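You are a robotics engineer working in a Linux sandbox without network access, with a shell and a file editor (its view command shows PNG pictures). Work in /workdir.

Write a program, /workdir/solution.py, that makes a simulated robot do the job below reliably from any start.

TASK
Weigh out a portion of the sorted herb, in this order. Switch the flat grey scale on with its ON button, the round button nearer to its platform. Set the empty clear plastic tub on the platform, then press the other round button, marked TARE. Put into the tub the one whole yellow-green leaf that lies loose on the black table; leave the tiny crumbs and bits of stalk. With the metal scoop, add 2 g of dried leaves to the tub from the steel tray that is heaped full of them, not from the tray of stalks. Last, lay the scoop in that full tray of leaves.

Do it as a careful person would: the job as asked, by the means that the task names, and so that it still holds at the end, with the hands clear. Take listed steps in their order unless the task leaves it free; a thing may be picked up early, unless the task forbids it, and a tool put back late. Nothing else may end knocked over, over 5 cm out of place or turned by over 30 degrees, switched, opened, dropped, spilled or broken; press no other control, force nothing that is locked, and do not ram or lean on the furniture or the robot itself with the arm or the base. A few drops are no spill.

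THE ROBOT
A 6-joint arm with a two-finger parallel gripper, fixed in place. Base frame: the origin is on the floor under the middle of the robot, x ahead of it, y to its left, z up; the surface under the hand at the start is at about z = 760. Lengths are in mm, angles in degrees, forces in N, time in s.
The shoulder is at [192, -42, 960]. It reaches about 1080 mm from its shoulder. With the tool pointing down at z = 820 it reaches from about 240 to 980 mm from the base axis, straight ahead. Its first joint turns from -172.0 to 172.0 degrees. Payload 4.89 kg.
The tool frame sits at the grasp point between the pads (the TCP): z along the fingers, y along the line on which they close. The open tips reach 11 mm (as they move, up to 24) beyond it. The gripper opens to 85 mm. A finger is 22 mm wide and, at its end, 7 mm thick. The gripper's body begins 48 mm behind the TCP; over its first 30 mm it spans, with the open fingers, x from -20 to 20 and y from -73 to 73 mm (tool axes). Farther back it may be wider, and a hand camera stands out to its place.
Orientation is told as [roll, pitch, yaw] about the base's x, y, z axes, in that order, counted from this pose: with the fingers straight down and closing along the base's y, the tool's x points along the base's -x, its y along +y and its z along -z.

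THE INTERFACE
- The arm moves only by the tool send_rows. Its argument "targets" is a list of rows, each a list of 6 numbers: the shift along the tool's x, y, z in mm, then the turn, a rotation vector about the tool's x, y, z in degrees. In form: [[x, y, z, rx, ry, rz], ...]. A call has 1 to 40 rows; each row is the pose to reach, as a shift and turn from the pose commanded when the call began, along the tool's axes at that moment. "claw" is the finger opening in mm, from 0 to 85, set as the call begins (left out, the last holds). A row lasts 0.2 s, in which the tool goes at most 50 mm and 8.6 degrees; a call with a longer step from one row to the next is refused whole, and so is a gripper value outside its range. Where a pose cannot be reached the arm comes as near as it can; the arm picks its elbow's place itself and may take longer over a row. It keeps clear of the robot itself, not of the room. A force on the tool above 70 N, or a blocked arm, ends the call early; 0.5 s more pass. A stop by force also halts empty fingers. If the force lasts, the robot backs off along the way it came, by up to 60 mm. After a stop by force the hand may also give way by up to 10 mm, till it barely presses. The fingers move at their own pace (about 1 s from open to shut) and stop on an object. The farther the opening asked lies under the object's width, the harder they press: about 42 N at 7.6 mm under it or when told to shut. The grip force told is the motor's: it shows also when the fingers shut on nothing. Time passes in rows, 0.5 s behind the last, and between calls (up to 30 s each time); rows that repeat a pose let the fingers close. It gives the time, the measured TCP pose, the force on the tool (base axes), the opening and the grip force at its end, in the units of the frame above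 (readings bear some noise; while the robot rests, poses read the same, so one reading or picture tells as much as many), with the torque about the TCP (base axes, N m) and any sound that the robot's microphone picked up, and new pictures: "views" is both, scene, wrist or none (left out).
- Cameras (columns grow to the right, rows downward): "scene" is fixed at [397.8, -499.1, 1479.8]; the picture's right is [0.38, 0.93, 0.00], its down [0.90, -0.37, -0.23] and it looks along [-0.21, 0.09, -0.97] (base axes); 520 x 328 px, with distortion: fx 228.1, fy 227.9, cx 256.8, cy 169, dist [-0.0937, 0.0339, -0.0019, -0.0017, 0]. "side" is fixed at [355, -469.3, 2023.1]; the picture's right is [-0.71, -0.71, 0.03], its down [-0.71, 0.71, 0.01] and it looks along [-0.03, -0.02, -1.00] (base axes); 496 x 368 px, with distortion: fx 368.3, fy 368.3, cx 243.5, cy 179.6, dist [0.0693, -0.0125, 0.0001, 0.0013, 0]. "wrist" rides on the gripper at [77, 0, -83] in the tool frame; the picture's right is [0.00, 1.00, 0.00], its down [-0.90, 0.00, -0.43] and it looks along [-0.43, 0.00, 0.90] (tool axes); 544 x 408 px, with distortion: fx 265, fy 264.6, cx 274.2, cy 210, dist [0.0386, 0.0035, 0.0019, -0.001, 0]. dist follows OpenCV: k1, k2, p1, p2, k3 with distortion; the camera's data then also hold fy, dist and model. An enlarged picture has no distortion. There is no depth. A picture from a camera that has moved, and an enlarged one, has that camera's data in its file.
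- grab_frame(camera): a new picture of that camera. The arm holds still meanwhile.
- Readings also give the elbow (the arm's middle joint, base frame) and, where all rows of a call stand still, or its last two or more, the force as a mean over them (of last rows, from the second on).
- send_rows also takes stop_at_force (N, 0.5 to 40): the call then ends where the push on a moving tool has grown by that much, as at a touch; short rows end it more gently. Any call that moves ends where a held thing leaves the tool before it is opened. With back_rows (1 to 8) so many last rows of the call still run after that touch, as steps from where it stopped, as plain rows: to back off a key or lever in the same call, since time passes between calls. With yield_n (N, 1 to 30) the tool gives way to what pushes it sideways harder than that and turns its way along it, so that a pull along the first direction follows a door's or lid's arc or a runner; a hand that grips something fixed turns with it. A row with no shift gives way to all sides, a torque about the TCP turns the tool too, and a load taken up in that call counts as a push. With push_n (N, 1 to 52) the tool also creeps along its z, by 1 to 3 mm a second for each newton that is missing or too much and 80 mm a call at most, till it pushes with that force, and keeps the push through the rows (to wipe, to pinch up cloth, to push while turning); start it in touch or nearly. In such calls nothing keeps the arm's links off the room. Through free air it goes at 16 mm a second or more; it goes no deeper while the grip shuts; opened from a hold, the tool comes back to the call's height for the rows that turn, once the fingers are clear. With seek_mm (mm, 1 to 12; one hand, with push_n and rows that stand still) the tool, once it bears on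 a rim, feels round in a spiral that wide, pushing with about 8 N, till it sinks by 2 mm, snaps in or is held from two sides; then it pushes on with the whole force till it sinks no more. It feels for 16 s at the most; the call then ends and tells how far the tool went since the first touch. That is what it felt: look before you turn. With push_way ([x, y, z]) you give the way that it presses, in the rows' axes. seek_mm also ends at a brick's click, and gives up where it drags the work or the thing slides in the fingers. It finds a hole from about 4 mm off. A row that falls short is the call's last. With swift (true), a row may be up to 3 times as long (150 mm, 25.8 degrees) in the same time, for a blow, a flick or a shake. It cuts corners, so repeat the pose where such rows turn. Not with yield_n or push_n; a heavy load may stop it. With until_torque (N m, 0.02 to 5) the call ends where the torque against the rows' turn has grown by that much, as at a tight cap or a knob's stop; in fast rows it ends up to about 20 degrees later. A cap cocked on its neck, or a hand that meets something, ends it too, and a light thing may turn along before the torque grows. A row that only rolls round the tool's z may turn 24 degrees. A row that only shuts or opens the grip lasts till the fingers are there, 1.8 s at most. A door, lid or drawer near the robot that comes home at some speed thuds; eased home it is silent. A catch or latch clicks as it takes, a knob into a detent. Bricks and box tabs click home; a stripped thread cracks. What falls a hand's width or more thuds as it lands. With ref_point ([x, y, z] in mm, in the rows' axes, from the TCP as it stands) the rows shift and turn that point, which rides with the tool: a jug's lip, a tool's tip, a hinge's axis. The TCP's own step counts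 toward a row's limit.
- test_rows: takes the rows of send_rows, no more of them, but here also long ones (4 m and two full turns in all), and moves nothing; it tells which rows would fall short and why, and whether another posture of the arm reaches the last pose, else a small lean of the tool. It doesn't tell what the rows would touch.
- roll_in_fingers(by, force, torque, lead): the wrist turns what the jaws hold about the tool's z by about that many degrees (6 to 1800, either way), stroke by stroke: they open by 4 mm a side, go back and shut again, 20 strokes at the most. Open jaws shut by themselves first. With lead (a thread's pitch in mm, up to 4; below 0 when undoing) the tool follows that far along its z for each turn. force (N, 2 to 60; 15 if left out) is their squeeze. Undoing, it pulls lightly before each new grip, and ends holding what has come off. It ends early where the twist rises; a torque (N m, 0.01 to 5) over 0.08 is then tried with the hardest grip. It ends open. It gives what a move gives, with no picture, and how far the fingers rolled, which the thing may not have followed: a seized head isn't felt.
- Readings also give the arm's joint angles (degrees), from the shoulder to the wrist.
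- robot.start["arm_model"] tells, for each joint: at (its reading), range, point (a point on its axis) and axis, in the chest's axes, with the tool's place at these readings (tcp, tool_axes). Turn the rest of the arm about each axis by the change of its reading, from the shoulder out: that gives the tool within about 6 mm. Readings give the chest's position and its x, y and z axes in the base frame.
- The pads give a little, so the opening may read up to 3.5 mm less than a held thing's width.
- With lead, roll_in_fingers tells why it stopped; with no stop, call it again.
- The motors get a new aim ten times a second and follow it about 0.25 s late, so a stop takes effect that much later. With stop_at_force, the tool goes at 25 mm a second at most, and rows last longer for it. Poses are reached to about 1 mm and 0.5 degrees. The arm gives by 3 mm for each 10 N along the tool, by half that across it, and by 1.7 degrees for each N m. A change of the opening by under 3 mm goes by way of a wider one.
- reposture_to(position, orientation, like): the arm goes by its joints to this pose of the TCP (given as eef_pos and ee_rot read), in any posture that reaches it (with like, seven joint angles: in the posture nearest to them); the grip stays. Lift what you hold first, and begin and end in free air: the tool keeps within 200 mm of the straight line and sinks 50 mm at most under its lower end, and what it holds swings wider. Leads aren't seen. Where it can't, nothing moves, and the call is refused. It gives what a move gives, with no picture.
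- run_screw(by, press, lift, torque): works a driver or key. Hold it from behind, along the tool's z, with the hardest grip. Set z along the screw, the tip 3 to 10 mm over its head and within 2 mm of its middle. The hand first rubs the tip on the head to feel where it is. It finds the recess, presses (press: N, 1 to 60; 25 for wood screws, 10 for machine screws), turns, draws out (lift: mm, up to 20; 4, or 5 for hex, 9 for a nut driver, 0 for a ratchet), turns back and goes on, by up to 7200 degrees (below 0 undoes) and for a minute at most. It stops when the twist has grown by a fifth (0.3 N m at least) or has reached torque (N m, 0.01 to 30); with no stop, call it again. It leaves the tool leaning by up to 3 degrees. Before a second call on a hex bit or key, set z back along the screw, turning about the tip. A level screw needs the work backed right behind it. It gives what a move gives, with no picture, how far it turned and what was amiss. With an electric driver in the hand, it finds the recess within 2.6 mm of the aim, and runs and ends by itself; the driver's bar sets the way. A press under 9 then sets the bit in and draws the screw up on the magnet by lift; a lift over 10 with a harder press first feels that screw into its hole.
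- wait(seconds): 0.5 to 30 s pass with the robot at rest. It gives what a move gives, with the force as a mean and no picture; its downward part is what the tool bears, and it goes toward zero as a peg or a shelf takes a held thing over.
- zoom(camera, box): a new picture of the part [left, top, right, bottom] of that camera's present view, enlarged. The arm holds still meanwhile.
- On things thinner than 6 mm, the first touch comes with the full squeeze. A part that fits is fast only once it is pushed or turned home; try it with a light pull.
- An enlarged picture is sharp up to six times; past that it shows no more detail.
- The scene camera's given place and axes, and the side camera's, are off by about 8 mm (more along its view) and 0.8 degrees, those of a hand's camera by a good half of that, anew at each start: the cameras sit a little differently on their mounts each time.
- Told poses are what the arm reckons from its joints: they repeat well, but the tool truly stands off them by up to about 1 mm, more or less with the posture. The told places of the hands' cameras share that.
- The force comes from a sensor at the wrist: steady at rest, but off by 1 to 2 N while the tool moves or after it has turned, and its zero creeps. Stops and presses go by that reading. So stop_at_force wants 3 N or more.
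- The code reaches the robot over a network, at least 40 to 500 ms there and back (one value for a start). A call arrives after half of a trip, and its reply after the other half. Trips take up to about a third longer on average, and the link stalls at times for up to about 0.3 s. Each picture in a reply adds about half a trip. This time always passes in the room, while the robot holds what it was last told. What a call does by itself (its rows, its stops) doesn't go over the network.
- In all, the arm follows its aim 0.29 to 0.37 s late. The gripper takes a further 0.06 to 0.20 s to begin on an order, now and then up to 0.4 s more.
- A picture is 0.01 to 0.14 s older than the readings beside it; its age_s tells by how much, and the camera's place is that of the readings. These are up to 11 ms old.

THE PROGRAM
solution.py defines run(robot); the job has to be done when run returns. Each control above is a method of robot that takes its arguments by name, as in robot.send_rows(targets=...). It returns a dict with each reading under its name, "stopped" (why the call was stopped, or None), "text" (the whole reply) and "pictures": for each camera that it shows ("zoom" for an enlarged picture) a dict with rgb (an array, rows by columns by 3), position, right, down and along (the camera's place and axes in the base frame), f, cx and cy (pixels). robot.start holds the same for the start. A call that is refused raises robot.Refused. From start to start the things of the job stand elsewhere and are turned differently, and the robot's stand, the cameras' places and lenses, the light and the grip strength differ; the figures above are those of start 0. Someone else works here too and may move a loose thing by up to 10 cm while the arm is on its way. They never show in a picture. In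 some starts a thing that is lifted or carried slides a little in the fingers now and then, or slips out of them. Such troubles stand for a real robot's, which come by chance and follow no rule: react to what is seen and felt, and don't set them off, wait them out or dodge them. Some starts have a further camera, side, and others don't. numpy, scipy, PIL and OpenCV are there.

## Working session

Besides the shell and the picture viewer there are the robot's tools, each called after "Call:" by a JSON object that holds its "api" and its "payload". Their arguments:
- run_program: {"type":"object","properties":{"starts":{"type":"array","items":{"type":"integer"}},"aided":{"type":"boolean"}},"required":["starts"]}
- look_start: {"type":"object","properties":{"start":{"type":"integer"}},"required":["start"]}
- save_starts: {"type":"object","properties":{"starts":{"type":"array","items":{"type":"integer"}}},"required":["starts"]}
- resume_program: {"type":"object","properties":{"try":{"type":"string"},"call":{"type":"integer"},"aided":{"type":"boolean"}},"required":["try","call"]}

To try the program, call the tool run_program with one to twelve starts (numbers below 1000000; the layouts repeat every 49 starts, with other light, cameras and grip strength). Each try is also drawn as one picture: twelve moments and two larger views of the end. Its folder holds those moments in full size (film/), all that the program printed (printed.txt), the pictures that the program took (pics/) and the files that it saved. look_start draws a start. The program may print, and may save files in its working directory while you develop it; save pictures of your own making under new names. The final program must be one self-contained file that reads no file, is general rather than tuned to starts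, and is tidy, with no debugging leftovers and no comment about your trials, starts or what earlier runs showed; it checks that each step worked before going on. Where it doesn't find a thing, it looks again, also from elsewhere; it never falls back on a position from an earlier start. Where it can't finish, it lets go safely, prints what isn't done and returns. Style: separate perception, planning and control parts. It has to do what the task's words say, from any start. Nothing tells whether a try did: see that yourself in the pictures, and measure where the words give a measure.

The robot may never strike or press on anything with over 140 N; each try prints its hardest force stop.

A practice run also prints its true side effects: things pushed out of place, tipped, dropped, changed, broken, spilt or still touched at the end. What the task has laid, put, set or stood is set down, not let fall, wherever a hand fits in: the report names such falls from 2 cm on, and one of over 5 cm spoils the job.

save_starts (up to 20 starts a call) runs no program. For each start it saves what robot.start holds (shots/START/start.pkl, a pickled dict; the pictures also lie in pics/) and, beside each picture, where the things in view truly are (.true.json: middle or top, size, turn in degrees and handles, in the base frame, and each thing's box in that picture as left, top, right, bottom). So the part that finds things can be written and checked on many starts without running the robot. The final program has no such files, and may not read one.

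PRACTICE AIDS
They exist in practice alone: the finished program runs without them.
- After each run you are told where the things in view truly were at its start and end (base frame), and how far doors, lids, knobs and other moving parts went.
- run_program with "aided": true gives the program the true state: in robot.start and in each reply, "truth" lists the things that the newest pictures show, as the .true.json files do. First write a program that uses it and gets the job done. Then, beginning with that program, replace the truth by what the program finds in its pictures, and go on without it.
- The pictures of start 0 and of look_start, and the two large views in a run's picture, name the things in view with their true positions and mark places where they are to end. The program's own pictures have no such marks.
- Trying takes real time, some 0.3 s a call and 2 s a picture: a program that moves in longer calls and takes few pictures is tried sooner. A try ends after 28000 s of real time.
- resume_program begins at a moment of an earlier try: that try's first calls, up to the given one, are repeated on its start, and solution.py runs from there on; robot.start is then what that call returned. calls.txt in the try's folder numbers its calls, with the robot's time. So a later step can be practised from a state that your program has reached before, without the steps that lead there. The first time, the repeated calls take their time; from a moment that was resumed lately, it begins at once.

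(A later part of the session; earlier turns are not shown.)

```bash
cd /workdir && cat src/d_planning.py
```

```text
# ======================================================================================================
# Planning
# ======================================================================================================

def twist_between(begin, end):
    """The turn about the vertical from one pose to another, the short way round."""
    quaternion = Rotation.from_matrix(end.axes @ begin.axes.T).as_quat()
    return wrap(2 * np.degrees(np.arctan2(quaternion[2], quaternion[3])))


def glide(begin, end, speed=45.0, spin=8.0, pivot=(0, 0, 0), long_way=False, ease=False):
    """Poses after `begin` up to `end`, `speed` mm and `spin` degrees apart; the tool's `pivot` goes straight."""
    twist = twist_between(begin, end)
    swing = Rotation.from_matrix(turn("z", -twist) @ end.axes @ begin.axes.T).as_rotvec()
    if long_way:
        twist -= np.copysign(360.0, twist)
    first, last = begin.at(pivot), end.at(pivot)
    angle = np.hypot(twist, np.degrees(np.linalg.norm(swing)))
    way = np.linalg.norm(last - first) + np.radians(angle) * np.linalg.norm(pivot)
    count = max(1, int(np.ceil(max(way / speed, angle / spin) * (np.pi / 2 if ease else 1))))
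    parts = np.arange(1, count + 1) / count
    poses = []
    for part in (1 - np.cos(np.pi * parts)) / 2 if ease else parts:
        axes = turn("z", twist * part) @ Rotation.from_rotvec(swing * part).as_matrix() @ begin.axes
        poses.append(Pose(first + (last - first) * part - axes @ pivot, axes))
    return poses


def sketch(begin, end, long_way=False):
    """A way in few poses, enough to test it."""
    return glide(begin, end, speed=250, spin=35, long_way=long_way)


def viewpoints(point, heading, distance):
    """Tool poses from which the hand's camera sees a point above the fingers, the most wanted first."""
    sight = turn("y", -12.5) @ UP
    for swerve in (0, 30, -30, 60, -60):
        for lean in (12.5, 0, -12, -25):
            axes = tool_axes(heading + swerve, lean)
            yield Pose(point - axes @ (sight * distance + LENS_IN_TOOL), axes)


@dataclass
class Block:
    """The room that a thing takes up above the table, in its own frame; with a wall it is open inside."""
    place: Place
    x: tuple
    y: tuple
    height: float
    rounding: float = 10.0
    wall: float = np.inf

    def beside(self, points):
        """How far points lie outside the footprint."""
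        local = Place(self.place.x, self.place.y, yaw=self.place.yaw).local(points)
        beyond = np.abs(local[..., :2] - [np.mean(self.x), np.mean(self.y)])
        beyond -= np.array([np.ptp(self.x), np.ptp(self.y)]) / 2 - self.rounding
        return np.linalg.norm(np.maximum(beyond, 0), axis=-1) + np.minimum(beyond.max(axis=-1), 0) - self.rounding

    def gaps(self, points):
        beside = self.beside(points)
        return np.maximum.reduce([beside, -beside - self.wall, points[..., 2] - TABLE_Z - self.height])


def clearance(points, blocks):
    return min((float(block.gaps(points).min()) for block in blocks), default=np.inf)


def scale_block(scale):
    return Block(scale, (-148, 85), (-83, 83), PLATFORM_HEIGHT)


def tub_block(tub):
    return Block(tub, (-74, 74), (-94, 94), tub.z - TABLE_Z + TUB_HEIGHT, 24, wall=12)


def tray_block(tray):
    return Block(tray, (-160, 160), (-113, 113), 45, 30, wall=17)


def scoop_blocks(scoop):
    return [Block(scoop, (0, 102), (-30, 30), 35), Block(scoop, (-67, 0), (-11, 11), 33)]


def hand_points(opening):
    """Points on the outside of the gripper and its camera, in the tool frame."""
    half = opening / 2
    depths, thick = (-200, -100, -71, -27, 2, 24), (50, 45, 20, 17, 11, 11)
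    wide = (50, 50, 71, half + 33, half + 15, half + 7)
    rings = [box_corners(np.interp(z, depths, thick) * np.linspace(-1, 1, 3),
                         np.interp(z, depths, wide) * np.linspace(-1, 1, 9), (z,)) for z in range(24, -201, -8)]
    return np.vstack(rings + [box_corners((50, 75, 100), (-30, 0, 30), (-68, -105))])


@dataclass
class Grasp:
    """How to take a thing: the tool's pose at it, the way back from there, and where to carry it."""
    pose: Pose
    opening: float
    back: np.ndarray
    onward: list
    cost: float = 0.0
    final: bool = True

    def backed(self, distance):
        return self.pose.shifted(self.back * distance)

    @property
    def overhead(self):
        return Pose(self.pose.position + UP * 150, tool_axes(heading_of(self.pose.axes[:, 0])))

    @property
    def path(self):
        """The whole way, with a turn to either side that keeps it off the ends of the wrist's range."""
        turned = [Pose(self.pose.position, turn("z", angle) @ self.pose.axes) for angle in (-7, 7)]
        return [self.overhead, self.backed(110)] + turned + self.onward

    def following(self, old, new):
        """The same grasp on a thing that has been seen a little off its old place."""
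        change = Place(*new.origin, new.yaw).pose @ Place(*old.origin, old.yaw).pose.inverse
        return replace(self, pose=change @ self.pose, back=change.axes @ self.back)


def cheapest_first(grasps):
    return sorted(grasps, key=lambda grasp: grasp.cost)


def tub_grasps(tub, scale):
    """Pinches of a wall of the tub, each with the way to the platform; walls toward the robot come first."""
    grasps = []
    for wall in (0, 90, 180, 270):
        grip = toward(wall) * (TUB_HALF[wall // 90 % 2] - 3.3) + UP * TUB_HEIGHT
        for side in (-1, 1):
            hold = Pose(grip, tool_axes(wall + 90 * side, 0, 13 * side))
            pose = tub.pose @ hold
            for yaw in (scale.yaw, scale.yaw + 180):
                goal = Place(scale.x, scale.y, TABLE_Z + PLATFORM_HEIGHT, yaw).pose @ hold
                above = goal.shifted(UP * 22)
                lifted = Pose(np.r_[pose.position[:2], max(above.position[2], pose.position[2] + 25)], pose.axes)
                cost = (scale.local(pose.position)[0] + 0.3 * scale.local(goal.position)[0]
                        + 0.4 * abs(wrap(yaw - tub.yaw)) + 20 * (wall % 180 > 0) + 5 * side)
                grasps.append(Grasp(pose, 38, -pose.axes[:, 2], [lifted] + sketch(lifted, above) + [goal], cost))
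    return cheapest_first(grasps)


def free_spot(scale):
    """Open table beside the scale, where the scoop can be turned round or laid down."""
    return Place(*scale.at([-50, 280, 0])[:2], TABLE_Z + SCOOP_DEPTH, scale.yaw + 90)


def way_into_the_open(pose, hand, scale, blocks):
    """The short slide just over the table that takes the hand farthest from other things."""
    def merit(slide):
        blocked = min(clearance(pose.shifted(slide * part).at(hand), blocks) for part in (0.3, 0.6, 1)) < 0
        spot = pose.position + slide
        room = min(block.beside(spot) for block in blocks)
        return min(room, 80) - 0.1 * np.linalg.norm(spot - free_spot(scale).origin) - 1000 * blocked

    lifted = pose.shifted(UP * 3)
    return [lifted, lifted.shifted(max((toward(heading) * 60 for heading in range(0, 360, 30)), key=merit))]


def leaf_grasps(leaf, tub, scale, blocks):
    """Pinches across the leaf's width, with the way into the tub; else pinches that draw it into the open."""
    grasps = []
    for skew in (0, 12, -12, 30, -30, 50, -50, 70, -70, 90):
        opening = 16 + np.hypot(LEAF_WIDTH * np.cos(np.radians(skew)), LEAF_LENGTH * np.sin(np.radians(skew)))
        for heading in (leaf.yaw + skew, leaf.yaw + skew + 180):
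            pose, hand = Pose(leaf.origin + UP * 27, tool_axes(heading)), hand_points(opening)
            room, final = clearance(pose.at(hand), blocks), abs(skew) < 20
            if room <= 0:
                continue
            lifted = Pose(np.r_[pose.position[:2], tub.z + TUB_HEIGHT + 33], pose.axes)
            above = Pose(np.r_[tub.at([0, -28, 0])[:2], lifted.position[2]], pose.axes)
            onward = ([lifted, above, above.shifted(-UP * 42)] if final
                      else way_into_the_open(pose, hand, scale, blocks))
            cost = abs(skew) + 12 * max(0, 7 - room) + 0.05 * abs(wrap(heading - tub.yaw - 150)) + 40 * (not final)
            grasps.append(Grasp(pose, opening, UP, onward, cost, final))
    return cheapest_first(grasps)


WORKING_LEAN = 40.0
SEATING_PUSH = 10.0
HANDLE_OPENING = 34.0


def handle_grip(scoop, lean, skew=0.0, tilt=0.0):
    """The tool's pose on the scoop's handle, a seating push short of the back plate and off the table."""
    behind = 1 + SEATING_PUSH + 23.5 * abs(np.sin(np.radians(lean))) + 11 * np.cos(np.radians(lean))
    frame = turn("ZYX", [scoop.yaw + skew, scoop.pitch, tilt])
    pose = Pose(scoop.at([-behind, 0, SCOOP_NECK[2]]) + 6 * frame[:, 2], frame @ tool_axes(0, lean))
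    too_low = TABLE_Z + 2 - pose.at(hand_points(HANDLE_OPENING))[:, 2].min()
    return pose.shifted(frame[:, 2] * max(too_low, 0) / frame[2, 2])


def scoop_grasps(scoop, scale, blocks):
    """Grips on the scoop's handle: the leaning one to work with, else one to move it to open table first."""
    def stays_over_bench(pose):
        wrist = pose.at([0, 0, -300])
        from_scale = np.linalg.norm(scale.local(wrist)[:2])
        return from_scale < max(460, scoop.distance(scale) + 60) and np.hypot(*wrist[:2]) > 300

    solids = [replace(block, wall=np.inf) for block in blocks]
    grips = [(0, 0, 100), (0, 20, 150), (0, -20, 150), (-20, 0, 200)] + [(WORKING_LEAN, 0, 0)] * lies_flat(scoop)
    grasps = []
    for lean, tilt, cost in grips:
        for skew in (0, 6, -6, 12, -12):
            pose = handle_grip(scoop, lean, skew, tilt)
            room = clearance(pose.at(hand_points(HANDLE_OPENING)), blocks)
            if room <= 0:
                continue
            parked = free_spot(scale).pose @ replace(scoop, roll=0).pose.inverse @ pose
            held = np.vstack([(pose.inverse @ scoop.pose).at(SCOOP_POINTS), hand_points(20)])
            for long_way in (False, True):
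                for lift in (25, 50, 85):
                    lifted = pose.shifted(UP * lift)
                    above = parked.shifted(UP * (lift + max(pose.position[2] - parked.position[2], 0)))
                    way = glide(lifted, above, 30, 12, long_way=long_way)
                    if lift == 85 or min(clearance(step.at(held), solids) for step in way) > 8:
                        break
                if all(stays_over_bench(step) for step in [lifted] + way):
                    grasps.append(Grasp(pose, HANDLE_OPENING, UP, [lifted] + sketch(lifted, above, long_way),
                                        cost + 3 * abs(skew) + 30 * max(0, 7 - room) + 10 * long_way,
                                        final=lean == WORKING_LEAN))
    return cheapest_first(grasps)


def rolling_over(scale):
    """From an upright grip on the handle: the hand rolls so far that an upturned scoop tips onto its bowl."""
    spot = scale.at([-130, 260, 0])
    rolled = tool_axes(scale.yaw + 90, 0, 75)
    return [Pose(spot + UP * 110, tool_axes(scale.yaw + 90)), Pose(spot + UP * 110, rolled),
            Pose(spot + UP * 56, rolled)]


def sits_well(hold):
    """Whether the scoop is near enough to the working grip."""
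    ideal = turn("y", -WORKING_LEAN) @ turn("x", 180)
    return angle_between(hold.axes, ideal) < 34 and abs(Scooping(hold).lean - WORKING_LEAN) < 18


class Scooping:
    """Ways for the tool that holds the scoop, told by where the scoop's lip is and how far it points down."""

    DIG_HEADING, EMPTY_HEADING, POUR_HEADING = 70.0, 165.0, 97.0
    LEAN_RANGE = (-72.0, 50.0)

    def __init__(self, hold):
        self.lip = hold.at(SCOOP_LIP)
        self.lean = float(np.degrees(np.arctan2(hold.axes[2, 0], hold.axes[0, 0])))

    def pose(self, frame, lip, pitch, heading):
        axes = tool_axes(frame.yaw + heading, np.clip(self.lean - pitch, *self.LEAN_RANGE))
        return Pose(frame.at(lip) - axes @ self.lip, axes)

    def through(self, begin, frame, *legs):
        """Each leg is (lip, pitch, heading, mm a row)."""
        poses = [begin]
        for lip, pitch, heading, speed in legs:
            poses += glide(poses[-1], self.pose(frame, lip, pitch, heading), speed, min(7.0, 1.5 + speed / 4),
                           self.lip, ease=speed > 30)
        return poses[1:]

    def over_tray(self, begin, tray, side=0):
        return self.through(begin, tray, ([-50 + 15 * side, 30, 105], -5, self.DIG_HEADING, 25))

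    def dig(self, begin, tray, spot, stroke, height):
        """Down to `height` in the heap, `stroke` mm along through it to a spot, and up with the bowl level."""
        def leg(part, height, pitch, speed):
            return np.r_[spot, height] + toward(self.DIG_HEADING) * stroke * part, pitch, self.DIG_HEADING, speed

        return self.through(begin, tray, leg(-0.8, 95, 20, 30), leg(-0.8, 46, 35, 20), leg(-0.55, height, 35, 5),
                            leg(0, height, 30, 7), leg(0.2, 55, 0, 6), ([-50, 35, 100], -15, self.DIG_HEADING, 20))

    def empty(self, begin, tray):
        """Tips the bowl out over the heap, with the hand swung toward the robot and away from the tall jar."""
        return self.through(begin, tray, ([-50, -25, 70], self.lean - 5, 80, 22),
                            ([-50, -25, 62], self.lean + 25, self.EMPTY_HEADING, 22),
                            ([-40, -25, 62], 120, self.EMPTY_HEADING, 22))

    def come_up(self, begin, tray):
        return self.through(begin, tray, ([-50, -25, 62], self.lean + 25, self.EMPTY_HEADING, 22),
                            ([-50, -25, 70], self.lean - 5, 80, 22))

    def hover(self, begin, scale, speed):
        """Level over the tub, where the camera sees the display beside the scoop."""
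        return self.through(begin, scale, ([5, 20, 115], -3, 62, speed))

    def tip_out(self, begin, scale):
        """Tips the bowl past upright, with its lip just over the middle of the tub."""
        return self.through(begin, scale, ([0, 12, 88], 35, self.POUR_HEADING, 20),
                            ([0, 7, 72], 65, self.POUR_HEADING, 20), ([0, 0, 75], 115, self.POUR_HEADING, 20))

    def tip_back(self, begin, scale):
        return self.through(begin, scale, ([0, 12, 92], 45, self.POUR_HEADING, 25))

    def park(self, begin, scale):
        """Up clear of things, then over to the free spot and down to just above the table."""
        here, spot = scale.local(begin.at(self.lip)), np.array([-50, 380, 42])
        height = here[2] if np.linalg.norm(here[:2] - spot[:2]) < 60 else max(here[2], 110)
        rising = glide(begin, begin.shifted(UP * (height - here[2])), 20)
        return rising + self.through(rising[-1], scale, (np.r_[spot[:2], height], 0, 90, 25), (spot, 0, 90, 15))

    def lay(self, begin, tray):
        """Level over the heap, with the handle and the fingers inside the tray's rim."""
        return self.through(begin, tray, ([55, 42, 105], 0, 30, 35), ([55, 42, 48], 0, 30, 20))


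def shaking(pose, offset, times=3):
    return [pose.shifted(offset * sign) for sign in (1, -1) * times + (0,)]


def thickest_spot(points, avoid):
    """Where points lie closest together, at least a hand's pinch away from a spot if that can be."""
    points = points[::7]
    if not len(points):
        raise StepFailed("no leaves were seen in the tub")
    apart = np.linalg.norm(points[:, None] - points, axis=2)
    clear = np.linalg.norm(points - avoid, axis=1).clip(max=42)
    return points[np.argmax((apart < 13).sum(axis=1) + 10 * clear)]


def pinch_in_tub(tub, spot):
    """The tool's pose just over the tub's floor for a pinch at a spot; the fingers close along the tub."""
    x, y = np.clip(tub.local(spot)[:2], (-42, -32), (42, 32))
    return Pose(tub.at([x, y, 36]), tool_axes(tub.yaw + 180))


class Portion:
    """Tells how much may still be added. Loads are known by the area that they cover on the scoop.

    The display rounds to whole grams and shows anything under two as zero, so it hides how near the goal is.
    """

    GRAMS = 2
    LEAST_AREA_PER_GRAM = 1050.0
    SMALL_LOAD = 500.0

    def __init__(self):
        self.most_in_tub = 0.15

    def add(self, load):
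        self.most_in_tub += load / self.LEAST_AREA_PER_GRAM

    def note(self, shown):
        self.most_in_tub = float(np.clip(self.most_in_tub, shown - 0.5, max(shown, 1) + 0.5))

    @property
    def largest_load(self):
        return (self.GRAMS + 0.4 - self.most_in_tub) * self.LEAST_AREA_PER_GRAM

    @property
    def has_room(self):
        return self.largest_load > self.SMALL_LOAD


def dig_for(load):
    """The stroke and the height of the lip with which a dig takes up somewhat less than a load."""
    sizes = (0, 500, 950, 2350)
    return float(np.interp(load, sizes, (6, 8, 10, 45))), float(np.interp(load, sizes, (26, 20, 13, 12)))
```

```bash
cd /workdir && cat src/e_control.py src/g_run.py && sed -n 1,270p src/f_job.py
```

```text
# ======================================================================================================
# Control
# ======================================================================================================

class StepFailed(Exception):
    """A step of the job could not be brought to its end."""


class Mishap(Exception):
    """A try at a step went wrong; the step may be tried again."""


class FellShort(Mishap):
    """The arm could not reach a pose."""


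class Arm:
    """Moves the tool between poses in the base frame and keeps track of the commanded pose."""

    MAX_ROWS = 40

    def __init__(self, robot):
        self.robot = robot
        self.reply = robot.start
        self.pose = pose_of(robot.start)
        self.holding = False

    @property
    def width(self):
        return self.reply["width"]

    def _rows(self, poses):
        relative = [self.pose.inverse @ pose for pose in poses]
        return np.array([np.r_[step.position, Rotation.from_matrix(step.axes).as_rotvec(degrees=True)]
                         for step in relative])

    def can_follow(self, poses):
        """The test takes a row's turn as it is written, so turns are counted on past half a circle."""
        rows, last = self._rows(poses), np.zeros(3)
        for row in rows:
            axis = row[3:] / max(np.linalg.norm(row[3:]), 1e-9)
            row[3:] += 360 * axis * np.round((last - row[3:]) @ axis / 360)
            last = row[3:]
        try:
            return "would fall short" not in self.robot.test_rows(targets=rows.tolist())["text"]
        except self.robot.Refused:
            return False

    def way_round(self, goal, *onward):
        """Whether the arm must turn the long way round to a pose and go on from there; None if it cannot."""
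        for long_way in (False, True) if abs(twist_between(self.pose, goal)) > 10 else (False,):
            if self.can_follow(sketch(self.pose, goal, long_way) + list(onward)):
                return long_way
        return None

    def follow(self, poses, views=None, **options):
        """Runs through the poses. Returns False if a touch that was asked for ends the way early."""
        for first in range(0, len(poses), self.MAX_ROWS):
            batch = poses[first:first + self.MAX_ROWS]
            if views and first + self.MAX_ROWS >= len(poses):
                options["views"] = views
            begin, self.reply = self.pose, self.robot.send_rows(targets=self._rows(batch).tolist(), **options)
            self.pose = pose_of(self.reply)
            why = self.reply["stopped"]
            if why and "left the tool" in why:
                self.lose_hold()
            if why and "stop_at_force" in options:
                if "row's line" in why:
                    self.pose = self._nearest_on([begin] + batch)
                return False
            if why:
                raise Mishap(why)
            if "out of reach" in self.reply["text"]:
                raise FellShort("a pose was out of reach")
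            astray = (np.linalg.norm(self.pose.position - batch[-1].position) > 2
                      or angle_between(self.pose.axes, batch[-1].axes) > 1)
            if not astray or np.linalg.norm(self.reply["wrist_force"]) > 4:
                self.pose = batch[-1]
        return True

    def lose_hold(self):
        self.holding = False
        raise Mishap("what the fingers held slipped out of them")

    def _nearest_on(self, path):
        nearest = []
        for begin, end in zip(path, path[1:]):
            step = end.position - begin.position
            part = np.clip((self.pose.position - begin.position) @ step / max(step @ step, 1e-9), 0, 1)
            nearest.append(Pose(begin.position + step * part, end.axes))
        return min(nearest, key=lambda pose: np.linalg.norm(pose.position - self.pose.position))

    def move(self, *goals, speed=45.0, spin=8.0, **options):
        poses = [self.pose]
        for goal in goals:
            poses += glide(poses[-1], goal, speed, spin)
        return self.follow(poses[1:], **options)

    def travel(self, goal, *onward, **options):
        """Goes through free air to a pose from which `onward` can follow; returns False if there is no way."""
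        begin, long_way = self.pose, self.way_round(goal, *onward)
        try:
            return long_way is not None and self.follow(glide(begin, goal, long_way=long_way), **options)
        except FellShort:
            self.follow(glide(self.pose, begin, long_way=long_way and self.way_round(begin)))
            return False

    def shift(self, offset, **options):
        return self.move(self.pose.shifted(offset), **options)

    def rise_to(self, height, **options):
        if self.pose.position[2] < height:
            self.shift(UP * (height - self.pose.position[2]), **options)

    def touch(self, offset, force, speed=2.0):
        """Moves slowly by at most `offset`; returns whether the tool met something."""
        return not self.shift(offset, speed=speed, stop_at_force=force)

    def grip(self, opening):
        self.follow([self.pose] * 2, claw=opening)
        return self.width

    def pause(self, seconds):
        self.reply = self.robot.wait(seconds=seconds)


class Eye:
    """The camera on the hand."""

    def __init__(self, arm):
        self.arm = arm
        self.mount = np.zeros(6)

    def _view(self, picture):
        return View(picture, pose_of(self.arm.reply), self.arm.width, self.mount)

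    def view(self):
        """The picture that came with the last move, or else a new one."""
        picture = self.arm.reply["pictures"].get("wrist")
        return self._view(picture) if picture else self.fresh_view()

    def fresh_view(self):
        return self._view(self.arm.robot.grab_frame(camera="wrist")["pictures"]["wrist"])

    def enlarged(self, view, point, half):
        """A new, enlarged picture of what lies within `half` mm of a point in the present view."""
        middle, extent = view.project(point), np.array([4 / 3, 1]) * half / view.mm_per_pixel(point)
        box = np.r_[np.clip(middle - extent, 0, view.size - 40), np.clip(middle + extent, 40, view.size)]
        return self._view(self.arm.robot.zoom(camera="wrist", box=[int(edge) for edge in box])["pictures"]["zoom"])

    def look_at(self, point, heading, distance, **options):
        """Brings the camera over a point and returns the view; None if the arm gets nowhere near."""
        self.arm.rise_to(TABLE_Z + 130)
        for pose in viewpoints(point, heading, distance):
            if self.arm.travel(pose, views="wrist", **options):
                return self.view()
        return None


def run(robot):
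    job = Job(robot)
    for number, (_, step) in enumerate(job.steps):
        try:
            step()
        except (StepFailed, Mishap, robot.Refused) as trouble:
            print(f"Stopped: {trouble}. Not done: {'; '.join(name for name, _ in job.steps[number:])}.")
            try:
                job.let_go()
            except (Mishap, robot.Refused) as further:
                print(f"The hand could not be taken clear: {further}.")
            return
    print("Done: the leaf and 2 g of dried leaves are in the tub, and the scoop lies in the tray.")


# ======================================================================================================
# The job
# ======================================================================================================

TRIES = 8
MOST_LOADS = 16
BENCH = ([-90, -250, 0], [-90, 90, 0], [-90, 380, 0], [-90, -450, 0], [60, 200, 0])
DIG_SPOTS = ([-60, 10], [-10, 10], [-105, 10], [-35, 45], [-85, 45])


class Bench:
    """What is known of the things on the table, and the looks that keep it up to date."""

    def __init__(self, eye):
        self.eye = eye
        self.scale = self.tub = self.leaf = self.scoop = self.grey = None
        self.trays = []
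        self.scoop_astray = False

    @property
    def tray(self):
        return self.trays[0]

    def blocks(self):
        tub = [tub_block(self.tub)] if self.tub else []
        return [scale_block(self.scale)] + [tray_block(tray) for tray in self.trays] + tub

    def taken(self, point):
        return any(block.beside(point) < 0 for block in self.blocks())

    def survey(self, start):
        self.eye.arm.rise_to(TABLE_Z + 360)
        if not any(self.study_scale(guess) for guess in self.scale_guesses(start)):
            raise StepFailed("the scale was not found")
        self.seek_trays()

    def scale_guesses(self, start):
        """Places at which the scale may be: from the fixed cameras, then from looking round with the hand."""
        views = [View(picture) for name, picture in start["pictures"].items() if name != "wrist"]
        ahead = heading_of(self.eye.arm.pose.position)
        guesses = [find_scale(view, view.on_table(), 750) for view in views + [self.eye.view()]]
        yield from best_first(guess for guess in guesses if guess)
        for swerve in (0, -30, 30, -60, 55):
            view = self.eye.look_at(toward(ahead + swerve) * 520 + UP * TABLE_Z, ahead + swerve + 180, 480)
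            guess = view and find_scale(view, view.on_table(), 500)
            if guess:
                yield guess

    def study_scale(self, scale):
        """Looks at the scale from three sides, which also shows how the hand's camera sits on its mount."""
        views = []
        for heading, distance in ((180, 450), (270, 320), (180, 320), (90, 320), (90, 230)):
            view = self.eye.look_at(scale.at([-31, 0, 0]), scale.yaw + heading, distance)
            found = view and find_scale(view, scale, 130)
            if found:
                views, scale = views + [view] if found.distance(scale) < 30 else [view], found
            elif not views:
                return False
        mount, scale = calibrate(views, scale)
        if len(views) < 3 or scale.score < 0.5:
            return False
        self.eye.mount, self.scale, self.grey = mount, scale, platform_colour(views, scale)
        return True

    def seek_trays(self):
        for spot, heading in (([170, 200, 0], 180), ([170, 300, 0], 150), ([170, 0, 0], 180), ([0, 0, 0], 180)):
            view = self.eye.look_at(self.scale.at(spot), self.scale.yaw + heading, 470)
            trays = find_trays(view, self.grey) if view else []
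            if trays and trays[0].score > 0.7:
                self.trays = [tray.turned_like(self.scale) for tray in trays]
                return
        raise StepFailed("the tray of leaves was not found")

    def sweep(self):
        for heading in (180, 130, 230):
            for spot in BENCH:
                view = self.eye.look_at(self.scale.at(spot), self.scale.yaw + heading, 480, claw=85)
                if view:
                    yield view

    def seek(self, name, find, last):
        """Finds a thing from close above: where it was last seen, else anywhere on the bench."""
        def confirmed(place):
            for heading in (180, 130):
                view = self.eye.look_at(np.r_[place.origin[:2], TABLE_Z], self.scale.yaw + heading, 320, claw=85)
                found = view and find(view, place, 170)
                if found:
                    return found
            return None

        place = last and confirmed(last)
        if place:
            return place
        for view in self.sweep():
            place = find(view, view.on_table(), 350)
            place = place and confirmed(place)
            if place:
                return place
        raise StepFailed(f"the {name} was not found")

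    def find_leaf(self, view, near, reach):
        leaf = find_leaf(view, near, reach, self.grey)
        return None if leaf is None or self.taken(leaf.origin) else leaf

    def find_scoop(self, view, near, reach):
        return find_scoop(view, near, reach, self.taken)

    def study_scoop(self, near):
        """Looks from three sides for the scoop near a place, however it lies there."""
        spot, views = np.r_[near.at([25, 0, 0])[:2], TABLE_Z + 30], []
        for heading, side in ((180, 180), (120, 60), (120, 300)):
            view = self.eye.look_at(spot + toward(self.scale.yaw + side) * 45, self.scale.yaw + heading, 330, claw=85)
            if view:
                views.append(self.eye.enlarged(view, spot, 135).dim_plants(self.grey))
        return find_fallen_scoop(views, near, 150) if views else None

    def seek_scoop(self, last):
        """Finds the scoop; one that has fallen or been tipped over need not lie flat on the table."""
        if not self.scoop_astray:
            self.scoop = self.seek("scoop", self.find_scoop, last)
            return self.scoop
        for near in (last, Place(*self.tray.at([-60, -20, 30])), self.scale, free_spot(self.scale), None):
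            scoop = self.study_scoop(near or self.seek("scoop", self.find_scoop, None))
            if scoop:
                self.scoop, self.scoop_astray = scoop, not lies_flat(scoop)
                return scoop
        raise StepFailed("the scoop was not found")

    def follow_scoop(self, view, near, reach):
        if not self.scoop_astray:
            return self.find_scoop(view, near, reach)
        return accepted([refine([view.dim_plants(self.grey)], SCOOP, near, (5, 3, 2, 1.5))], 0.36)

    def check_scale(self, view):
        if not display_in_place(view, self.scale):
            self.scale = self.seek("scale", find_scale, self.scale)
            raise Mishap("the scale was not where it had been")

    def tub_is_on_platform(self):
        offset = self.scale.local(self.tub.origin)
        return (np.abs(offset[:2]).max() < 10 and abs(offset[2] - PLATFORM_HEIGHT) < 6
                and abs(wrap(self.tub.yaw - self.scale.yaw, 180)) < 7)

    def herb_in_tub(self):
        view = self.eye.look_at(self.tub.origin, self.scale.yaw + 90, 280, claw=85)
        if view is None:
            raise StepFailed("the tub is out of reach")
        return herb_in_tub(self.eye.enlarged(view, self.tub.origin, 110), self.tub, self.grey)

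    def reading_in(self, view):
        return read_display(self.eye.enlarged(view, self.scale.at(DISPLAY_MIDDLE), 62), self.scale)

    def reading(self, view=None):
        """What the display shows, in the given view if that can be, else from right above it."""
        for heading in (None, 90, 140, 200):
            if heading:
                view = self.eye.look_at(self.scale.at(DISPLAY_MIDDLE), self.scale.yaw + heading, 300)
                if view and not display_in_place(view, self.scale):
                    self.scale = find_scale(view, self.scale, 130) or self.scale
            shown = self.reading_in(view) if view else None
            if shown is not None:
                return shown
        raise StepFailed("the display could not be read")


class Job:
    """The steps of the job. Each ends only when it has been seen to hold."""

    def __init__(self, robot):
        self.start = robot.start
        self.arm = Arm(robot)
        self.eye = Eye(self.arm)
        self.bench = Bench(self.eye)
        self.portion = Portion()
        self.hold = self.leaf_in_tub = None
        self.digs = 0

    @property
    def steps(self):
        return (("finding the scale and the trays", self.survey),
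                ("switching the scale on", self.switch_on),
                ("setting the tub on the platform", self.place_tub),
                ("taring", self.tare),
                ("putting the whole leaf into the tub", self.add_leaf),
                ("adding 2 g of dried leaves", self.add_herb),
                ("laying the scoop in the tray", self.lay_scoop),
                ("checking the portion at the end", self.check_portion))

    # ---- handling --------------------------------------------------------------------------------------

    def attempt(self, action):
        """Repeats an action until it reports that it has been done."""
        reason = "it did not hold"
        for _ in range(TRIES):
            try:
                if action():
                    return
            except Mishap as mishap:
                reason = str(mishap)
                self.let_go()
        raise StepFailed(reason)

    def let_go(self):
        """Sets down what the hand may hold and takes the hand up and clear."""
        with suppress(Mishap):
            if self.arm.holding and self.hold:
                self.arm.follow(self.scooping.park(self.arm.pose, self.bench.scale))
        with suppress(Mishap):
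            if self.arm.holding:
                self.arm.touch(UP * (TABLE_Z - self.arm.pose.position[2]), 3, speed=4)
        self.release(max(self.arm.width + 14, 30))
        self.arm.rise_to(TABLE_Z + 150, speed=20)

    def take_hold(self, opening, least, most, name):
        if not least < self.arm.grip(opening) < most:
            raise Mishap(f"the fingers did not get a good hold of the {name}")
        self.arm.holding = True

    def release(self, opening):
        if self.hold:
            self.bench.scoop = Place.of(self.arm.pose @ self.hold)
            self.bench.scoop_astray |= not self.arm.holding
        self.arm.holding, self.hold = False, None
        self.arm.grip(min(opening, 85))

    def close_in(self, name, find, place, plan, seek):
        """Brings the open fingers round a thing, watching it all the way. Returns the grasp and its place."""
        unseen = 0
        for _ in range(2 * TRIES):
            self.arm.rise_to(TABLE_Z + 120, speed=25)
            grasp = next((grasp for grasp in plan(place) if self.arm.travel(*grasp.path, claw=grasp.opening)), None)
            if grasp is None:
                raise StepFailed(f"there is no way to grip the {name}")
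            for distance, leeway, swerve in ((110, 8, 8), (45, 4, 8), (0, 4, 20)):
                guard = {} if distance > 100 else dict(speed=10, stop_at_force=5)
                arrived = self.arm.move(grasp.backed(distance), views="wrist", **guard)
                seen = find(self.eye.view(), place, 130)
                if seen is None and unseen >= 2 and arrived:
                    continue
                if not (seen and arrived and seen.distance(place) < leeway and abs(wrap(seen.yaw - place.yaw)) < swerve):
                    break
                grasp, place = grasp.following(place, seen), seen
            else:
                return grasp, place
            self.arm.move(grasp.backed(110), speed=20)
            seen = seek(seen or place)
            unseen, place = (unseen + 1 if seen.distance(place) < 4 else 0), seen
        raise Mishap(f"the fingers did not get round the {name}")

    def approach(self, name, find, place, plan):
        return self.close_in(name, find, place, plan, lambda last: self.bench.seek(name, find, last))

    def press(self, button):
        """Presses a button of the scale with shut fingers; returns the view from above it afterwards."""
        def over(height):
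            return Pose(self.bench.scale.at(button) + UP * (24 + height), tool_axes(self.bench.scale.yaw + 90))

        self.arm.rise_to(TABLE_Z + 120)
        if not self.arm.travel(over(100), claw=0, views="wrist"):
            raise StepFailed("the button is out of reach")
        self.bench.check_scale(self.eye.view())
        self.arm.move(over(12), speed=25, views="wrist")
        self.bench.check_scale(self.eye.view())
        self.arm.touch(-UP * 19, 6)
        self.arm.move(over(100), speed=25, views="wrist")
        return self.eye.view()

    # ---- the scale, the tub and the leaf ---------------------------------------------------------------
```

```bash
cd /workdir && sed -n 270,530p src/f_job.py; cat dev/aid2.py dev/r3.py; cat build.sh; ls; ls tools dev
```

```text
    # ---- the scale, the tub and the leaf ---------------------------------------------------------------

    def survey(self):
        self.bench.survey(self.start)

    def switch_on(self):
        def once():
            if self.bench.reading() != BLANK:
                return True
            view = self.press(ON_BUTTON)
            self.arm.pause(1.0)
            return self.bench.reading(view) != BLANK

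        self.attempt(once)

    def place_tub(self):
        bench = self.bench

        def once():
            bench.tub = bench.seek("tub", find_tub, bench.tub)
            if bench.tub_is_on_platform():
                bench.tub = bench.tub.turned_like(bench.scale)
                return True
            grasp, bench.tub = self.approach("tub", find_tub, bench.tub, lambda tub: tub_grasps(tub, bench.scale))
            self.take_hold(0, 2, 14, "tub")
            self.arm.move(grasp.onward[0], speed=15)
            self.arm.move(*grasp.onward[1:-1], speed=25, spin=6)
            bench.tub = Place(bench.scale.x, bench.scale.y, yaw=bench.scale.yaw)
            self.arm.touch(-UP * 28, 3)
            self.release(30)
            self.arm.shift(-self.arm.pose.axes[:, 2] * 70, speed=15)
            return False

        self.attempt(once)

    def tare(self):
        def once():
            view = self.press(TARE_BUTTON)
            for _ in range(3):
                self.arm.pause(1.0)
                if self.bench.reading(view) == 0:
                    return True
                view = self.eye.view()
            return False

        if self.bench.reading() in (BLANK, 0):
            raise StepFailed("the scale does not show the tub's weight")
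        self.attempt(once)

    def add_leaf(self):
        bench = self.bench

        def plan(leaf):
            return leaf_grasps(leaf, bench.tub, bench.scale, bench.blocks() + scoop_blocks(bench.scoop))

        def once():
            covered = bench.herb_in_tub() if bench.leaf else []
            if len(covered) > 300:
                self.leaf_in_tub = bench.tub.local(covered.mean(axis=0))
                return True
            bench.leaf = bench.seek("leaf", bench.find_leaf, bench.leaf)
            grasp, bench.leaf = self.approach("leaf", bench.find_leaf, bench.leaf, plan)
            self.arm.touch(-UP * 8, 4)
            self.arm.shift(UP * 3)
            if not grasp.final:
                self.take_hold(20, 21, 50, "leaf")
                self.arm.move(*grasp.onward, speed=10)
                self.let_go()
                return False
            self.take_hold(20, LEAF_WIDTH - 1.3, LEAF_WIDTH + 2, "leaf")
            self.arm.move(*grasp.onward, speed=20)
            self.arm.touch(-UP * 8, 3)
            self.release(self.arm.width + 14)
            self.arm.shift(UP * 70, speed=20)
            return False

        bench.scoop = bench.seek("scoop", bench.find_scoop, bench.scoop)
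        self.attempt(once)

    # ---- the scoop -------------------------------------------------------------------------------------

    @property
    def scooping(self):
        return Scooping(self.hold)

    def take_scoop(self):
        """Takes the scoop in the working grip and leaves it over the free spot."""
        bench = self.bench

        def plan(scoop):
            return scoop_grasps(scoop, bench.scale, bench.blocks())

        def once():
            grasp, scoop = self.close_in("scoop", bench.follow_scoop, bench.seek_scoop(bench.scoop), plan,
                                         bench.seek_scoop)
            self.arm.grip(24)
            self.arm.shift(scoop.pose.axes[:, 0] * SEATING_PUSH, speed=2)
            self.hold = self.arm.pose.inverse @ scoop.pose
            self.take_hold(0, 14, 24, "scoop")
            self.arm.move(grasp.onward[0], speed=12)
            self.arm.move(*grasp.onward[1:], speed=25, spin=7, views="wrist")
            if grasp.final and self.watch_scoop():
                return True
            if abs(wrap(scoop.roll)) > 110:
                self.turn_scoop_over()
            self.let_go()
            return False

        if self.hold is None:
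            self.attempt(once)

    def turn_scoop_over(self):
        upright, rolled, low = rolling_over(self.bench.scale)
        self.arm.move(upright, rolled, low, speed=20, spin=6)
        self.release(40)
        self.arm.shift(toward(self.bench.scale.yaw) * 40, speed=8)
        self.arm.move(rolled.shifted(toward(self.bench.scale.yaw) * 40), upright.shifted(UP * 30), speed=20)

    def watch_scoop(self):
        """Follows how the scoop sits in the fingers. Returns whether it still sits well."""
        if self.arm.width < 12:
            self.arm.lose_hold()
        seen = scoop_in_hand(self.eye.view(), self.hold)
        self.hold = seen or self.hold
        return bool(seen) and sits_well(seen)

    def view_past_scoop(self):
        view = self.eye.view()
        view.hide((view.tool @ self.hold).at(SCOOP_POINTS))
        return view

    def measure_load(self):
        views = []
        for side in (-1, 1):
            self.arm.follow(self.scooping.over_tray(self.arm.pose, self.bench.tray, side), views="wrist")
            views.append(self.eye.view())
        self.watch_scoop()
        return load_area(views, self.hold, self.bench.grey)

    def shake(self, size):
        heading = heading_of(self.arm.pose.axes[:, 1]) + 90
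        self.arm.follow(shaking(self.arm.pose, toward(heading) * size), swift=True)

    def load_scoop(self, most):
        """Digs up leaves that cover at most `most` and returns what they cover; None if no dig gave that."""
        tray = self.bench.tray
        self.arm.follow(self.scooping.over_tray(self.arm.pose, tray), views="wrist")
        if has_moved(self.view_past_scoop(), TRAY, tray):
            self.let_go()
            self.bench.seek_trays()
            raise Mishap("the tray was not where it had been")
        aim = most
        for _ in range(TRIES):
            self.arm.follow(self.scooping.dig(self.arm.pose, tray, DIG_SPOTS[self.digs % len(DIG_SPOTS)], *dig_for(aim)))
            self.digs += 1
            self.shake(15)
            load = self.measure_load()
            if most / 4 < load <= most:
                return load
            if load > most:
                self.arm.follow(self.scooping.empty(self.arm.pose, tray))
                self.shake(10)
                self.arm.follow(self.scooping.come_up(self.arm.pose, tray))
            aim = 0.7 * min(aim, most) if load > most else aim + 150
        return None

    def hover(self, speed):
        """Holds the scoop over the tub and sees that all is in place. Returns whether the scoop sits well."""
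        self.arm.follow(self.scooping.hover(self.arm.pose, self.bench.scale, speed), views="wrist")
        well = self.watch_scoop()
        if refine([self.view_past_scoop()], TUB, self.bench.tub, (4, 3, 2, 1.5), x=3, y=3, yaw=2).score < 0.42:
            raise Mishap("the tub was not where it had been")
        return well

    def pour(self, load):
        """Carries the load to the tub and tips it in. Returns what the display then shows, if it can be read."""
        self.hover(35)
        self.portion.add(load)
        self.arm.follow(self.scooping.tip_out(self.arm.pose, self.bench.scale))
        self.shake(10)
        self.arm.follow(self.scooping.tip_back(self.arm.pose, self.bench.scale))
        well = self.hover(25)
        shown = self.bench.reading_in(self.eye.view())
        if not well:
            self.let_go()
        return shown

    def weigh(self):
        """Reads the display with a free hand, after seeing to it that the tub stands alone on the platform."""
        bench = self.bench
        if bench.scoop_astray and scale_block(bench.scale).beside(bench.seek_scoop(bench.scoop).at(SCOOP_POINTS)).min() < 20:
            self.take_scoop()
        self.let_go()
        self.place_tub()
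        return bench.reading()

    def take_back(self):
        """Pinches a few dried leaves out of the tub, away from the whole leaf, and returns them to the tray."""
        bench = self.bench
        spot = thickest_spot(bench.herb_in_tub(), bench.tub.at(self.leaf_in_tub))
        pinch = pinch_in_tub(bench.tub, spot)
        above = pinch.shifted(UP * 55)
        over_tray = Pose(bench.tray.at([-70, 0, 115]), pinch.axes)
        if not self.arm.travel(above, pinch, above, over_tray, claw=32):
            raise StepFailed("the leaves in the tub are out of reach")
        self.arm.move(pinch, speed=15, stop_at_force=3)
        self.arm.touch(-UP * 16, 3)
        self.arm.shift(UP * 4)
        self.arm.grip(0)
        self.arm.move(above, speed=15)
        self.arm.move(over_tray, over_tray.shifted(-UP * 50), speed=25)
        self.release(30)
        self.arm.rise_to(TABLE_Z + 150, speed=20)

    def add_herb(self):
        def once():
            shown = 0 if self.digs == 0 and not self.bench.scoop_astray else None
            for _ in range(MOST_LOADS):
                if shown is None or shown == BLANK or shown > Portion.GRAMS:
                    shown = self.weigh()
                if shown == BLANK:
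                    raise StepFailed("the scale has gone off")
                self.portion.note(shown)
                if shown > Portion.GRAMS:
                    self.take_back()
                    continue
                if shown == Portion.GRAMS and not self.portion.has_room:
                    return True
                self.take_scoop()
                load = self.load_scoop(self.portion.largest_load)
                if load is None and shown == Portion.GRAMS:
                    return True
                if load is None:
                    raise Mishap("the scoop took up no fitting load")
                shown = self.pour(load)
            return False

        self.attempt(once)

    def lay_scoop(self):
        bench = self.bench

        def once():
            self.take_scoop()
            self.arm.follow(self.scooping.lay(self.arm.pose, bench.tray))
            self.arm.touch(-UP * 32, 4, speed=4)
            self.release(HANDLE_OPENING)
            bench.scoop_astray = True
            self.arm.shift(UP * 110, speed=15)
            return tray_block(bench.tray).beside(bench.seek_scoop(bench.scoop).at(SCOOP_POINTS)).max() < 0

        self.attempt(once)

    def check_portion(self):
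        self.bench.tub = self.bench.seek("tub", find_tub, self.bench.tub)
        shown = self.bench.reading()
        if not self.bench.tub_is_on_platform() or shown != Portion.GRAMS:
            raise StepFailed(f"the display shows {shown} g" if shown != Portion.GRAMS else "the tub has shifted")


import pickle, time
LOG=open('log.txt','w')
def log(*a):
    LOG.write(' '.join(str(np.round(x,2).tolist()) if isinstance(x,(np.ndarray,float)) else str(x) for x in a)+'\n'); LOG.flush()
def _short(x):
    if isinstance(x,Place): return f'P({x.x:.0f},{x.y:.0f},{x.z-760:.0f} y{x.yaw:.0f} p{x.pitch:.0f} r{x.roll:.0f} s{x.score:.2f})'
    if isinstance(x,Pose): return f'Pose{x.position.round(1).tolist()}{Rotation.from_matrix(x.axes).as_euler("xyz",degrees=True).round(1).tolist()}'
    if isinstance(x,(list,tuple)): return '['+','.join(_short(y) for y in x[:4])+']'
    if isinstance(x,Grasp): return f'Grasp({_short(x.pose)} c{x.cost:.0f} f{x.final})'
    if isinstance(x,np.ndarray): return str(x.round(1).tolist())[:80]
    if isinstance(x,float): return f'{x:.2f}'
    return str(x)[:60] if not isinstance(x,View) else 'view'
class Spy:
    now=0; n=0; npic=0
    def __init__(s,robot): s.r=robot; s.start=robot.start; s.Refused=robot.Refused
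    def __getattr__(s,k):
        def f(**kw):
            Spy.n+=1
            try: r=getattr(s.r,k)(**kw)
            except s.Refused as e: log('   refused',k,str(e)[:150]); raise
            Spy.now=r.get('time_s',Spy.now); Spy.npic+=bool(r.get('pictures'))
            if k=='send_rows' and 'out of reach' in r['text']: log('   REACH',r['text'][max(0,r['text'].index('out of reach')-60):][:200].replace('\n',' '),r['joint angles'])
            if k=='test_rows' and 'would fall' in r['text']: log('     no:',r['text'][r['text'].index('would fall'):][:110].replace('\n',' '))
            if r.get('stopped'): log('   stop:',r['stopped'][:90],r['eef_pos'],r['wrist_force'])
            if 'heard' in r.get('text',''): log('   ',[l for l in r['text'].splitlines() if l.startswith('heard')])
            return r
        return f
def _traced(name,f,enter=False):
    def g(*a,**k):
        if enter: log(f'{Spy.now:.0f}s #{Spy.n} > {name}',*[x for x in a if isinstance(x,str)])
        try: r=f(*a,**k)
        except Exception as e: log(f'{Spy.now:.0f}s #{Spy.n} {name} raised',repr(e)); raise
        if not enter or r is not None: log(f'{Spy.now:.0f}s #{Spy.n} p{Spy.npic}   {name} =',_short(r))
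        return r
    return g
for _n in ('calibrate','find_tub','find_fallen_scoop','find_leaf','find_trays','read_display','scoop_in_hand','has_moved','load_area'):
    globals()[_n]=_traced(_n,globals()[_n])
for _c,_ns in ((Job,'survey switch_on place_tub tare add_leaf add_herb lay_scoop check_portion let_go close_in press load_scoop pour weigh take_back turn_scoop_over'),(Bench,'seek seek_trays study_scoop check_scale follow_scoop')):
    for _n in _ns.split():
        if hasattr(_c,_n): setattr(_c,_n,_traced(_n,getattr(_c,_n),_n not in ('check_scale','follow_scoop')))
Arm.grip=_traced('grip',Arm.grip)
_mi=Mishap.__init__
def _m(s,*a): _mi(s,*a); log('MISHAP',*a)
Mishap.__init__=_m
REC=[]
_vinit=View.__init__
def _vi(s,picture,tool=None,opening=85.0,mount=np.zeros(6)):
    _vinit(s,picture,tool,opening,mount); s.args=({k:v for k,v in picture.items() if k!='rgb'},tool and tuple(tool),opening,mount)
View.__init__=_vi
def keep(tag,v,**k):
    k={n:(('Place',vars(x)) if isinstance(x,Place) else ('Pose',tuple(x)) if isinstance(x,Pose) else x) for n,x in k.items()}
    REC.append(dict(tag=tag,png=cv2.imencode('.png',v.rgb[...,::-1])[1].tobytes(),args=v.args,**k))
    pickle.dump(REC,open('rec.pkl','wb'))
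_run=run; JOB=[]; SUM=[]
_ji=Job.__init__
def _j(s,r): _ji(s,r); JOB.append(s)
Job.__init__=_j
_la=load_area
def load_area(vs,h,g):
    a=_la(vs,h,g); n=len(REC)
    for i,v in enumerate(vs): keep(f'load{n}_{i}',v,hold=h,grey=g,load=a,tray=JOB[0].bench.tray)
    SUM.append(round(a)); return a
_ri=Bench.reading_in
def _r(s,v):
    g=_ri(s,v)
    if JOB[0].hold:
        keep(f'hover{len(REC)}',v,hold=JOB[0].hold,tub=s.tub,scale=s.scale,shown=g); SUM.append(f'={g}')
    return g
Bench.reading_in=_r
_ff=find_fallen_scoop
def find_fallen_scoop(vs,near,reach):
    p=_ff(vs,near,reach); n=len(REC)
    for i,v in enumerate(vs): keep(f'fallen{n}_{i}',v,near=near,found=p,grey=JOB[0].bench.grey)
    return p
def run(robot):
    _run(Spy(robot)); b=JOB[0].bench
    try: SUM.append(f'area {len(b.herb_in_tub())-638:.0f}')
    except Exception: pass
    print(*SUM)
#!/bin/sh
cd /workdir; cat src/*.py $(for f in "$@"; do echo dev/$f.py; done) > solution.py; python3 -m py_compile solution.py && wc -l solution.py
__pycache__
build.sh
dev
pics
runs
shots
solution.py
src
start0
tools
view
dev:
aid.py
aid2.py
e1.py
e10.py
e11.py
e12.py
e13.py
e14.py
e15.py
e16.py
e2.py
e3.py
e4.py
e5.py
e6.py
e7.py
e8.py
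e9.py
lib0.py
old_control.py
r1.py
r2.py
r3.py
src_021
x1.py
x2.py

tools:
data.py
ikscan.py
kin.py
lcds.pkl
lg.sh
mont.py
mounts.pkl
pv.py
rec.py
rect.py
summ.py
t_disp.py
t_fall.py
t_fs.py
t_kin.py
t_kin2.py
t_kin3.py
t_kin4.py
t_load.py
t_load2.py
t_loads.py
t_rd.py
t_rd2.py
tri.py
```

```bash
cd /workdir && ls runs | tail -30; cat tools/lg.sh tools/rec.py tools/t_fall.py tools/kin.py tools/t_kin4.py; ls runs/024_start9 runs/024_start9/film
```

```text
020_start7
021_start0
021_start1
021_start17
021_start19
021_start22
021_start26
021_start29
021_start3
021_start35
021_start7
022_start0
022_start1
022_start12
022_start17
022_start19
022_start3
022_start35
022_start7
023_start0
024_start0
024_start12
024_start17
024_start22
024_start26
024_start29
024_start3
024_start5
024_start7
024_start9
#!/bin/sh
# lg.sh run_dir from_regex nlines
grep -v '^     no:' runs/$1/log.txt | sed -n "/$2/,\$p" | head -${3:-40} | cut -c1-${4:-170}
exec(open('/workdir/tools/pv.py').read())
def recs(run):
    out={}
    for r in pickle.load(open(f'/workdir/runs/{run}/rec.pkl','rb')):
        for n,x in list(r.items()):
            if isinstance(x,tuple) and len(x)==2 and isinstance(x[0],str): r[n]=Place(**x[1]) if x[0]=='Place' else Pose(*x[1])
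        p,tool,op,mount=r['args']; p=dict(p,rgb=cv2.imdecode(np.frombuffer(r['png'],np.uint8),1)[...,::-1].copy())
        r['v']=View(p,tool and Pose(*tool),op,mount); out[r['tag']]=r
    return out
def B(r): return r['v'].rgb[...,::-1].copy()
exec(open('/workdir/tools/rec.py').read())
CASES={'021_start22':((774,-18,804),-109),'022_start0':((582,-586,799),-146),'022_start3':((587,-547,808),-157),'022_start7':((854,-15,804),-115),'022_start19':((794,-14,805),-106),'022_start35':((854,-73,806),-111),'022_start1':((788,-61,805),-124),'022_start17':((561,-647,802),-159),'022_start12':((746,-23,805),-120)}
def case(run):
    R=recs(run); F=[r for t,r in R.items() if t.startswith('fallen')]
    F=[r for r in F if r['tag'].startswith('fallen_')] or F
    return F[:3]
if __name__=='__main__':
    rows=[]
    for run,(m,yaw) in list(CASES.items())[:6]:
        F=case(run); row=[]
        for r in F:
            v=r['v']; v.dim_plants(r['grey']); c=v.project(np.array(m,float)).astype(int)
            a=cv2.getRectSubPix(B(r),(130,130),tuple(map(float,c))); s=cv2.getRectSubPix(v.shade,(130,130),tuple(map(float,c)))
            s=cv2.cvtColor(np.clip((s-np.log(40))*150,0,255).astype(np.uint8),cv2.COLOR_GRAY2BGR); row+=[a,s]
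        rows.append(np.hstack(row))
    cv2.imwrite('/workdir/view/a.png',cv2.resize(np.vstack(rows),None,fx=1.6,fy=1.6))
exec(open('/workdir/tools/pv.py').read()); exec(open('/workdir/src/d_planning.py').read())
_s=open('/workdir/dev/old_control.py').read(); exec(_s[:_s.index('class Dropped')])
HOLD=Pose(np.array([18.9,0,11.5]),turn('xyz',[180,-28.7,0]))
def setup(s):
    st=pickle.load(open(f'/workdir/shots/{s}/start.pkl','rb')); K=Kinematics(st); S=scale_of(truth(s))
    S=S if S.local([0,0,760])[0]<0 else replace(S,yaw=wrap(S.yaw+180))
    return K,S,Place(*S.at([260,294,0])[:2],760,S.yaw),pose_of(st),np.array(st['joint angles'])[K.used]
def trace(K,q,poses):
    Q=[];R=[];H=[]
    for p in poses:
        q,r=K.follow(q,[p]); pts=K.forward(q)[2]; Q.append(q);R.append(r);H.append(pts[3:5,2].min()-760)
    return np.array(Q),np.array(R),np.array(H)
def home(K,S,p0,q0):
    goal=Scooping(HOLD).pose(S,[-50,380,130],0)
    for lw in (False,True):
        Q,R,H=trace(K,q0,glide(p0,goal,long_way=lw))
        if R[-1]>0: return goal,Q[-1]
exec(open('/workdir/tools/kin.py').read())
def hold(lean):
    sco=Place(0,0,760+27.5); p=handle_grip(sco,40).shifted([10,0,0]); h=p.inverse@sco.pose
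    R=turn('y',-(lean-40)); return Pose(R@h.position,R@h.axes)
def stands():
  for s,y0 in ((0,-45),(1,0)):
    K,S0,Y,p0,q0=setup(s)
    for bx in (-581,-681):
      for by in (200,300):
        o=-turn('z',y0)@[bx,by,0]; S=Place(o[0],o[1],760,y0); Y=Place(*S.at([260,294,0])[:2],760,y0)
        yield K,S,Y,p0,q0
def jar_gap(K,q,S,pose):
    pts=K.forward(q)[2]; L=np.vstack([np.linspace(a,b,6) for a,b in zip(pts[2:],list(pts[3:])+[pose.at([0,0,-150])])])
    def gap(P): P=S.local(P); return np.maximum(np.hypot(P[:,0]-206,P[:,1]-542)-73,P[:,2]-252).min()
    return min(gap(L)-55,gap(pose.at(hand_points(20))))
if __name__=='__main__':
  for lean in (40,58):
    sc=Scooping(hold(lean))
    for hd in (95,110,130,150,170,190,60,30):
      res=[]
      for K,S,Y,p0,q0 in stands():
        g=sc.pose(S,[-50,380,60],0,90); q=trace(K,q0,glide(p0,g))[0][-1]
        P=sc.show_load(g,Y,1); q=trace(K,q,P)[0][-1]; g=P[-1]
        P=sc.through(g,Y,hd,([-60,10,90],45,20),([-50,0,62],115,20)); Q,R,H=trace(K,q,P)
        res.append((R.min(),H.min(),min(jar_gap(K,a,S,b) for a,b in zip(Q,P)),np.abs(np.diff(Q,axis=0)).max(),min(p.at(hand_points(20))[:,2].min()-760 for p in P)))
      res=np.array(res); print(lean,hd,'room %.0f forearm %.0f jar %.0f'%tuple(res.min(0)[:3]),'dq %.0f hand %.0f'%(res[:,3].max(),res[:,4].min()))
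runs/024_start9:
calls.txt
film
film.png
log.txt
pics
printed.txt
rec.pkl
solution.py

runs/024_start9/film:
00_0s.png
01_18s.png
02_48s.png
03_67s.png
04_87s.png
05_113s.png
06_135s.png
07_181s.png
08_214s.png
09_265s.png
10_332s.png
11_385s.png
```

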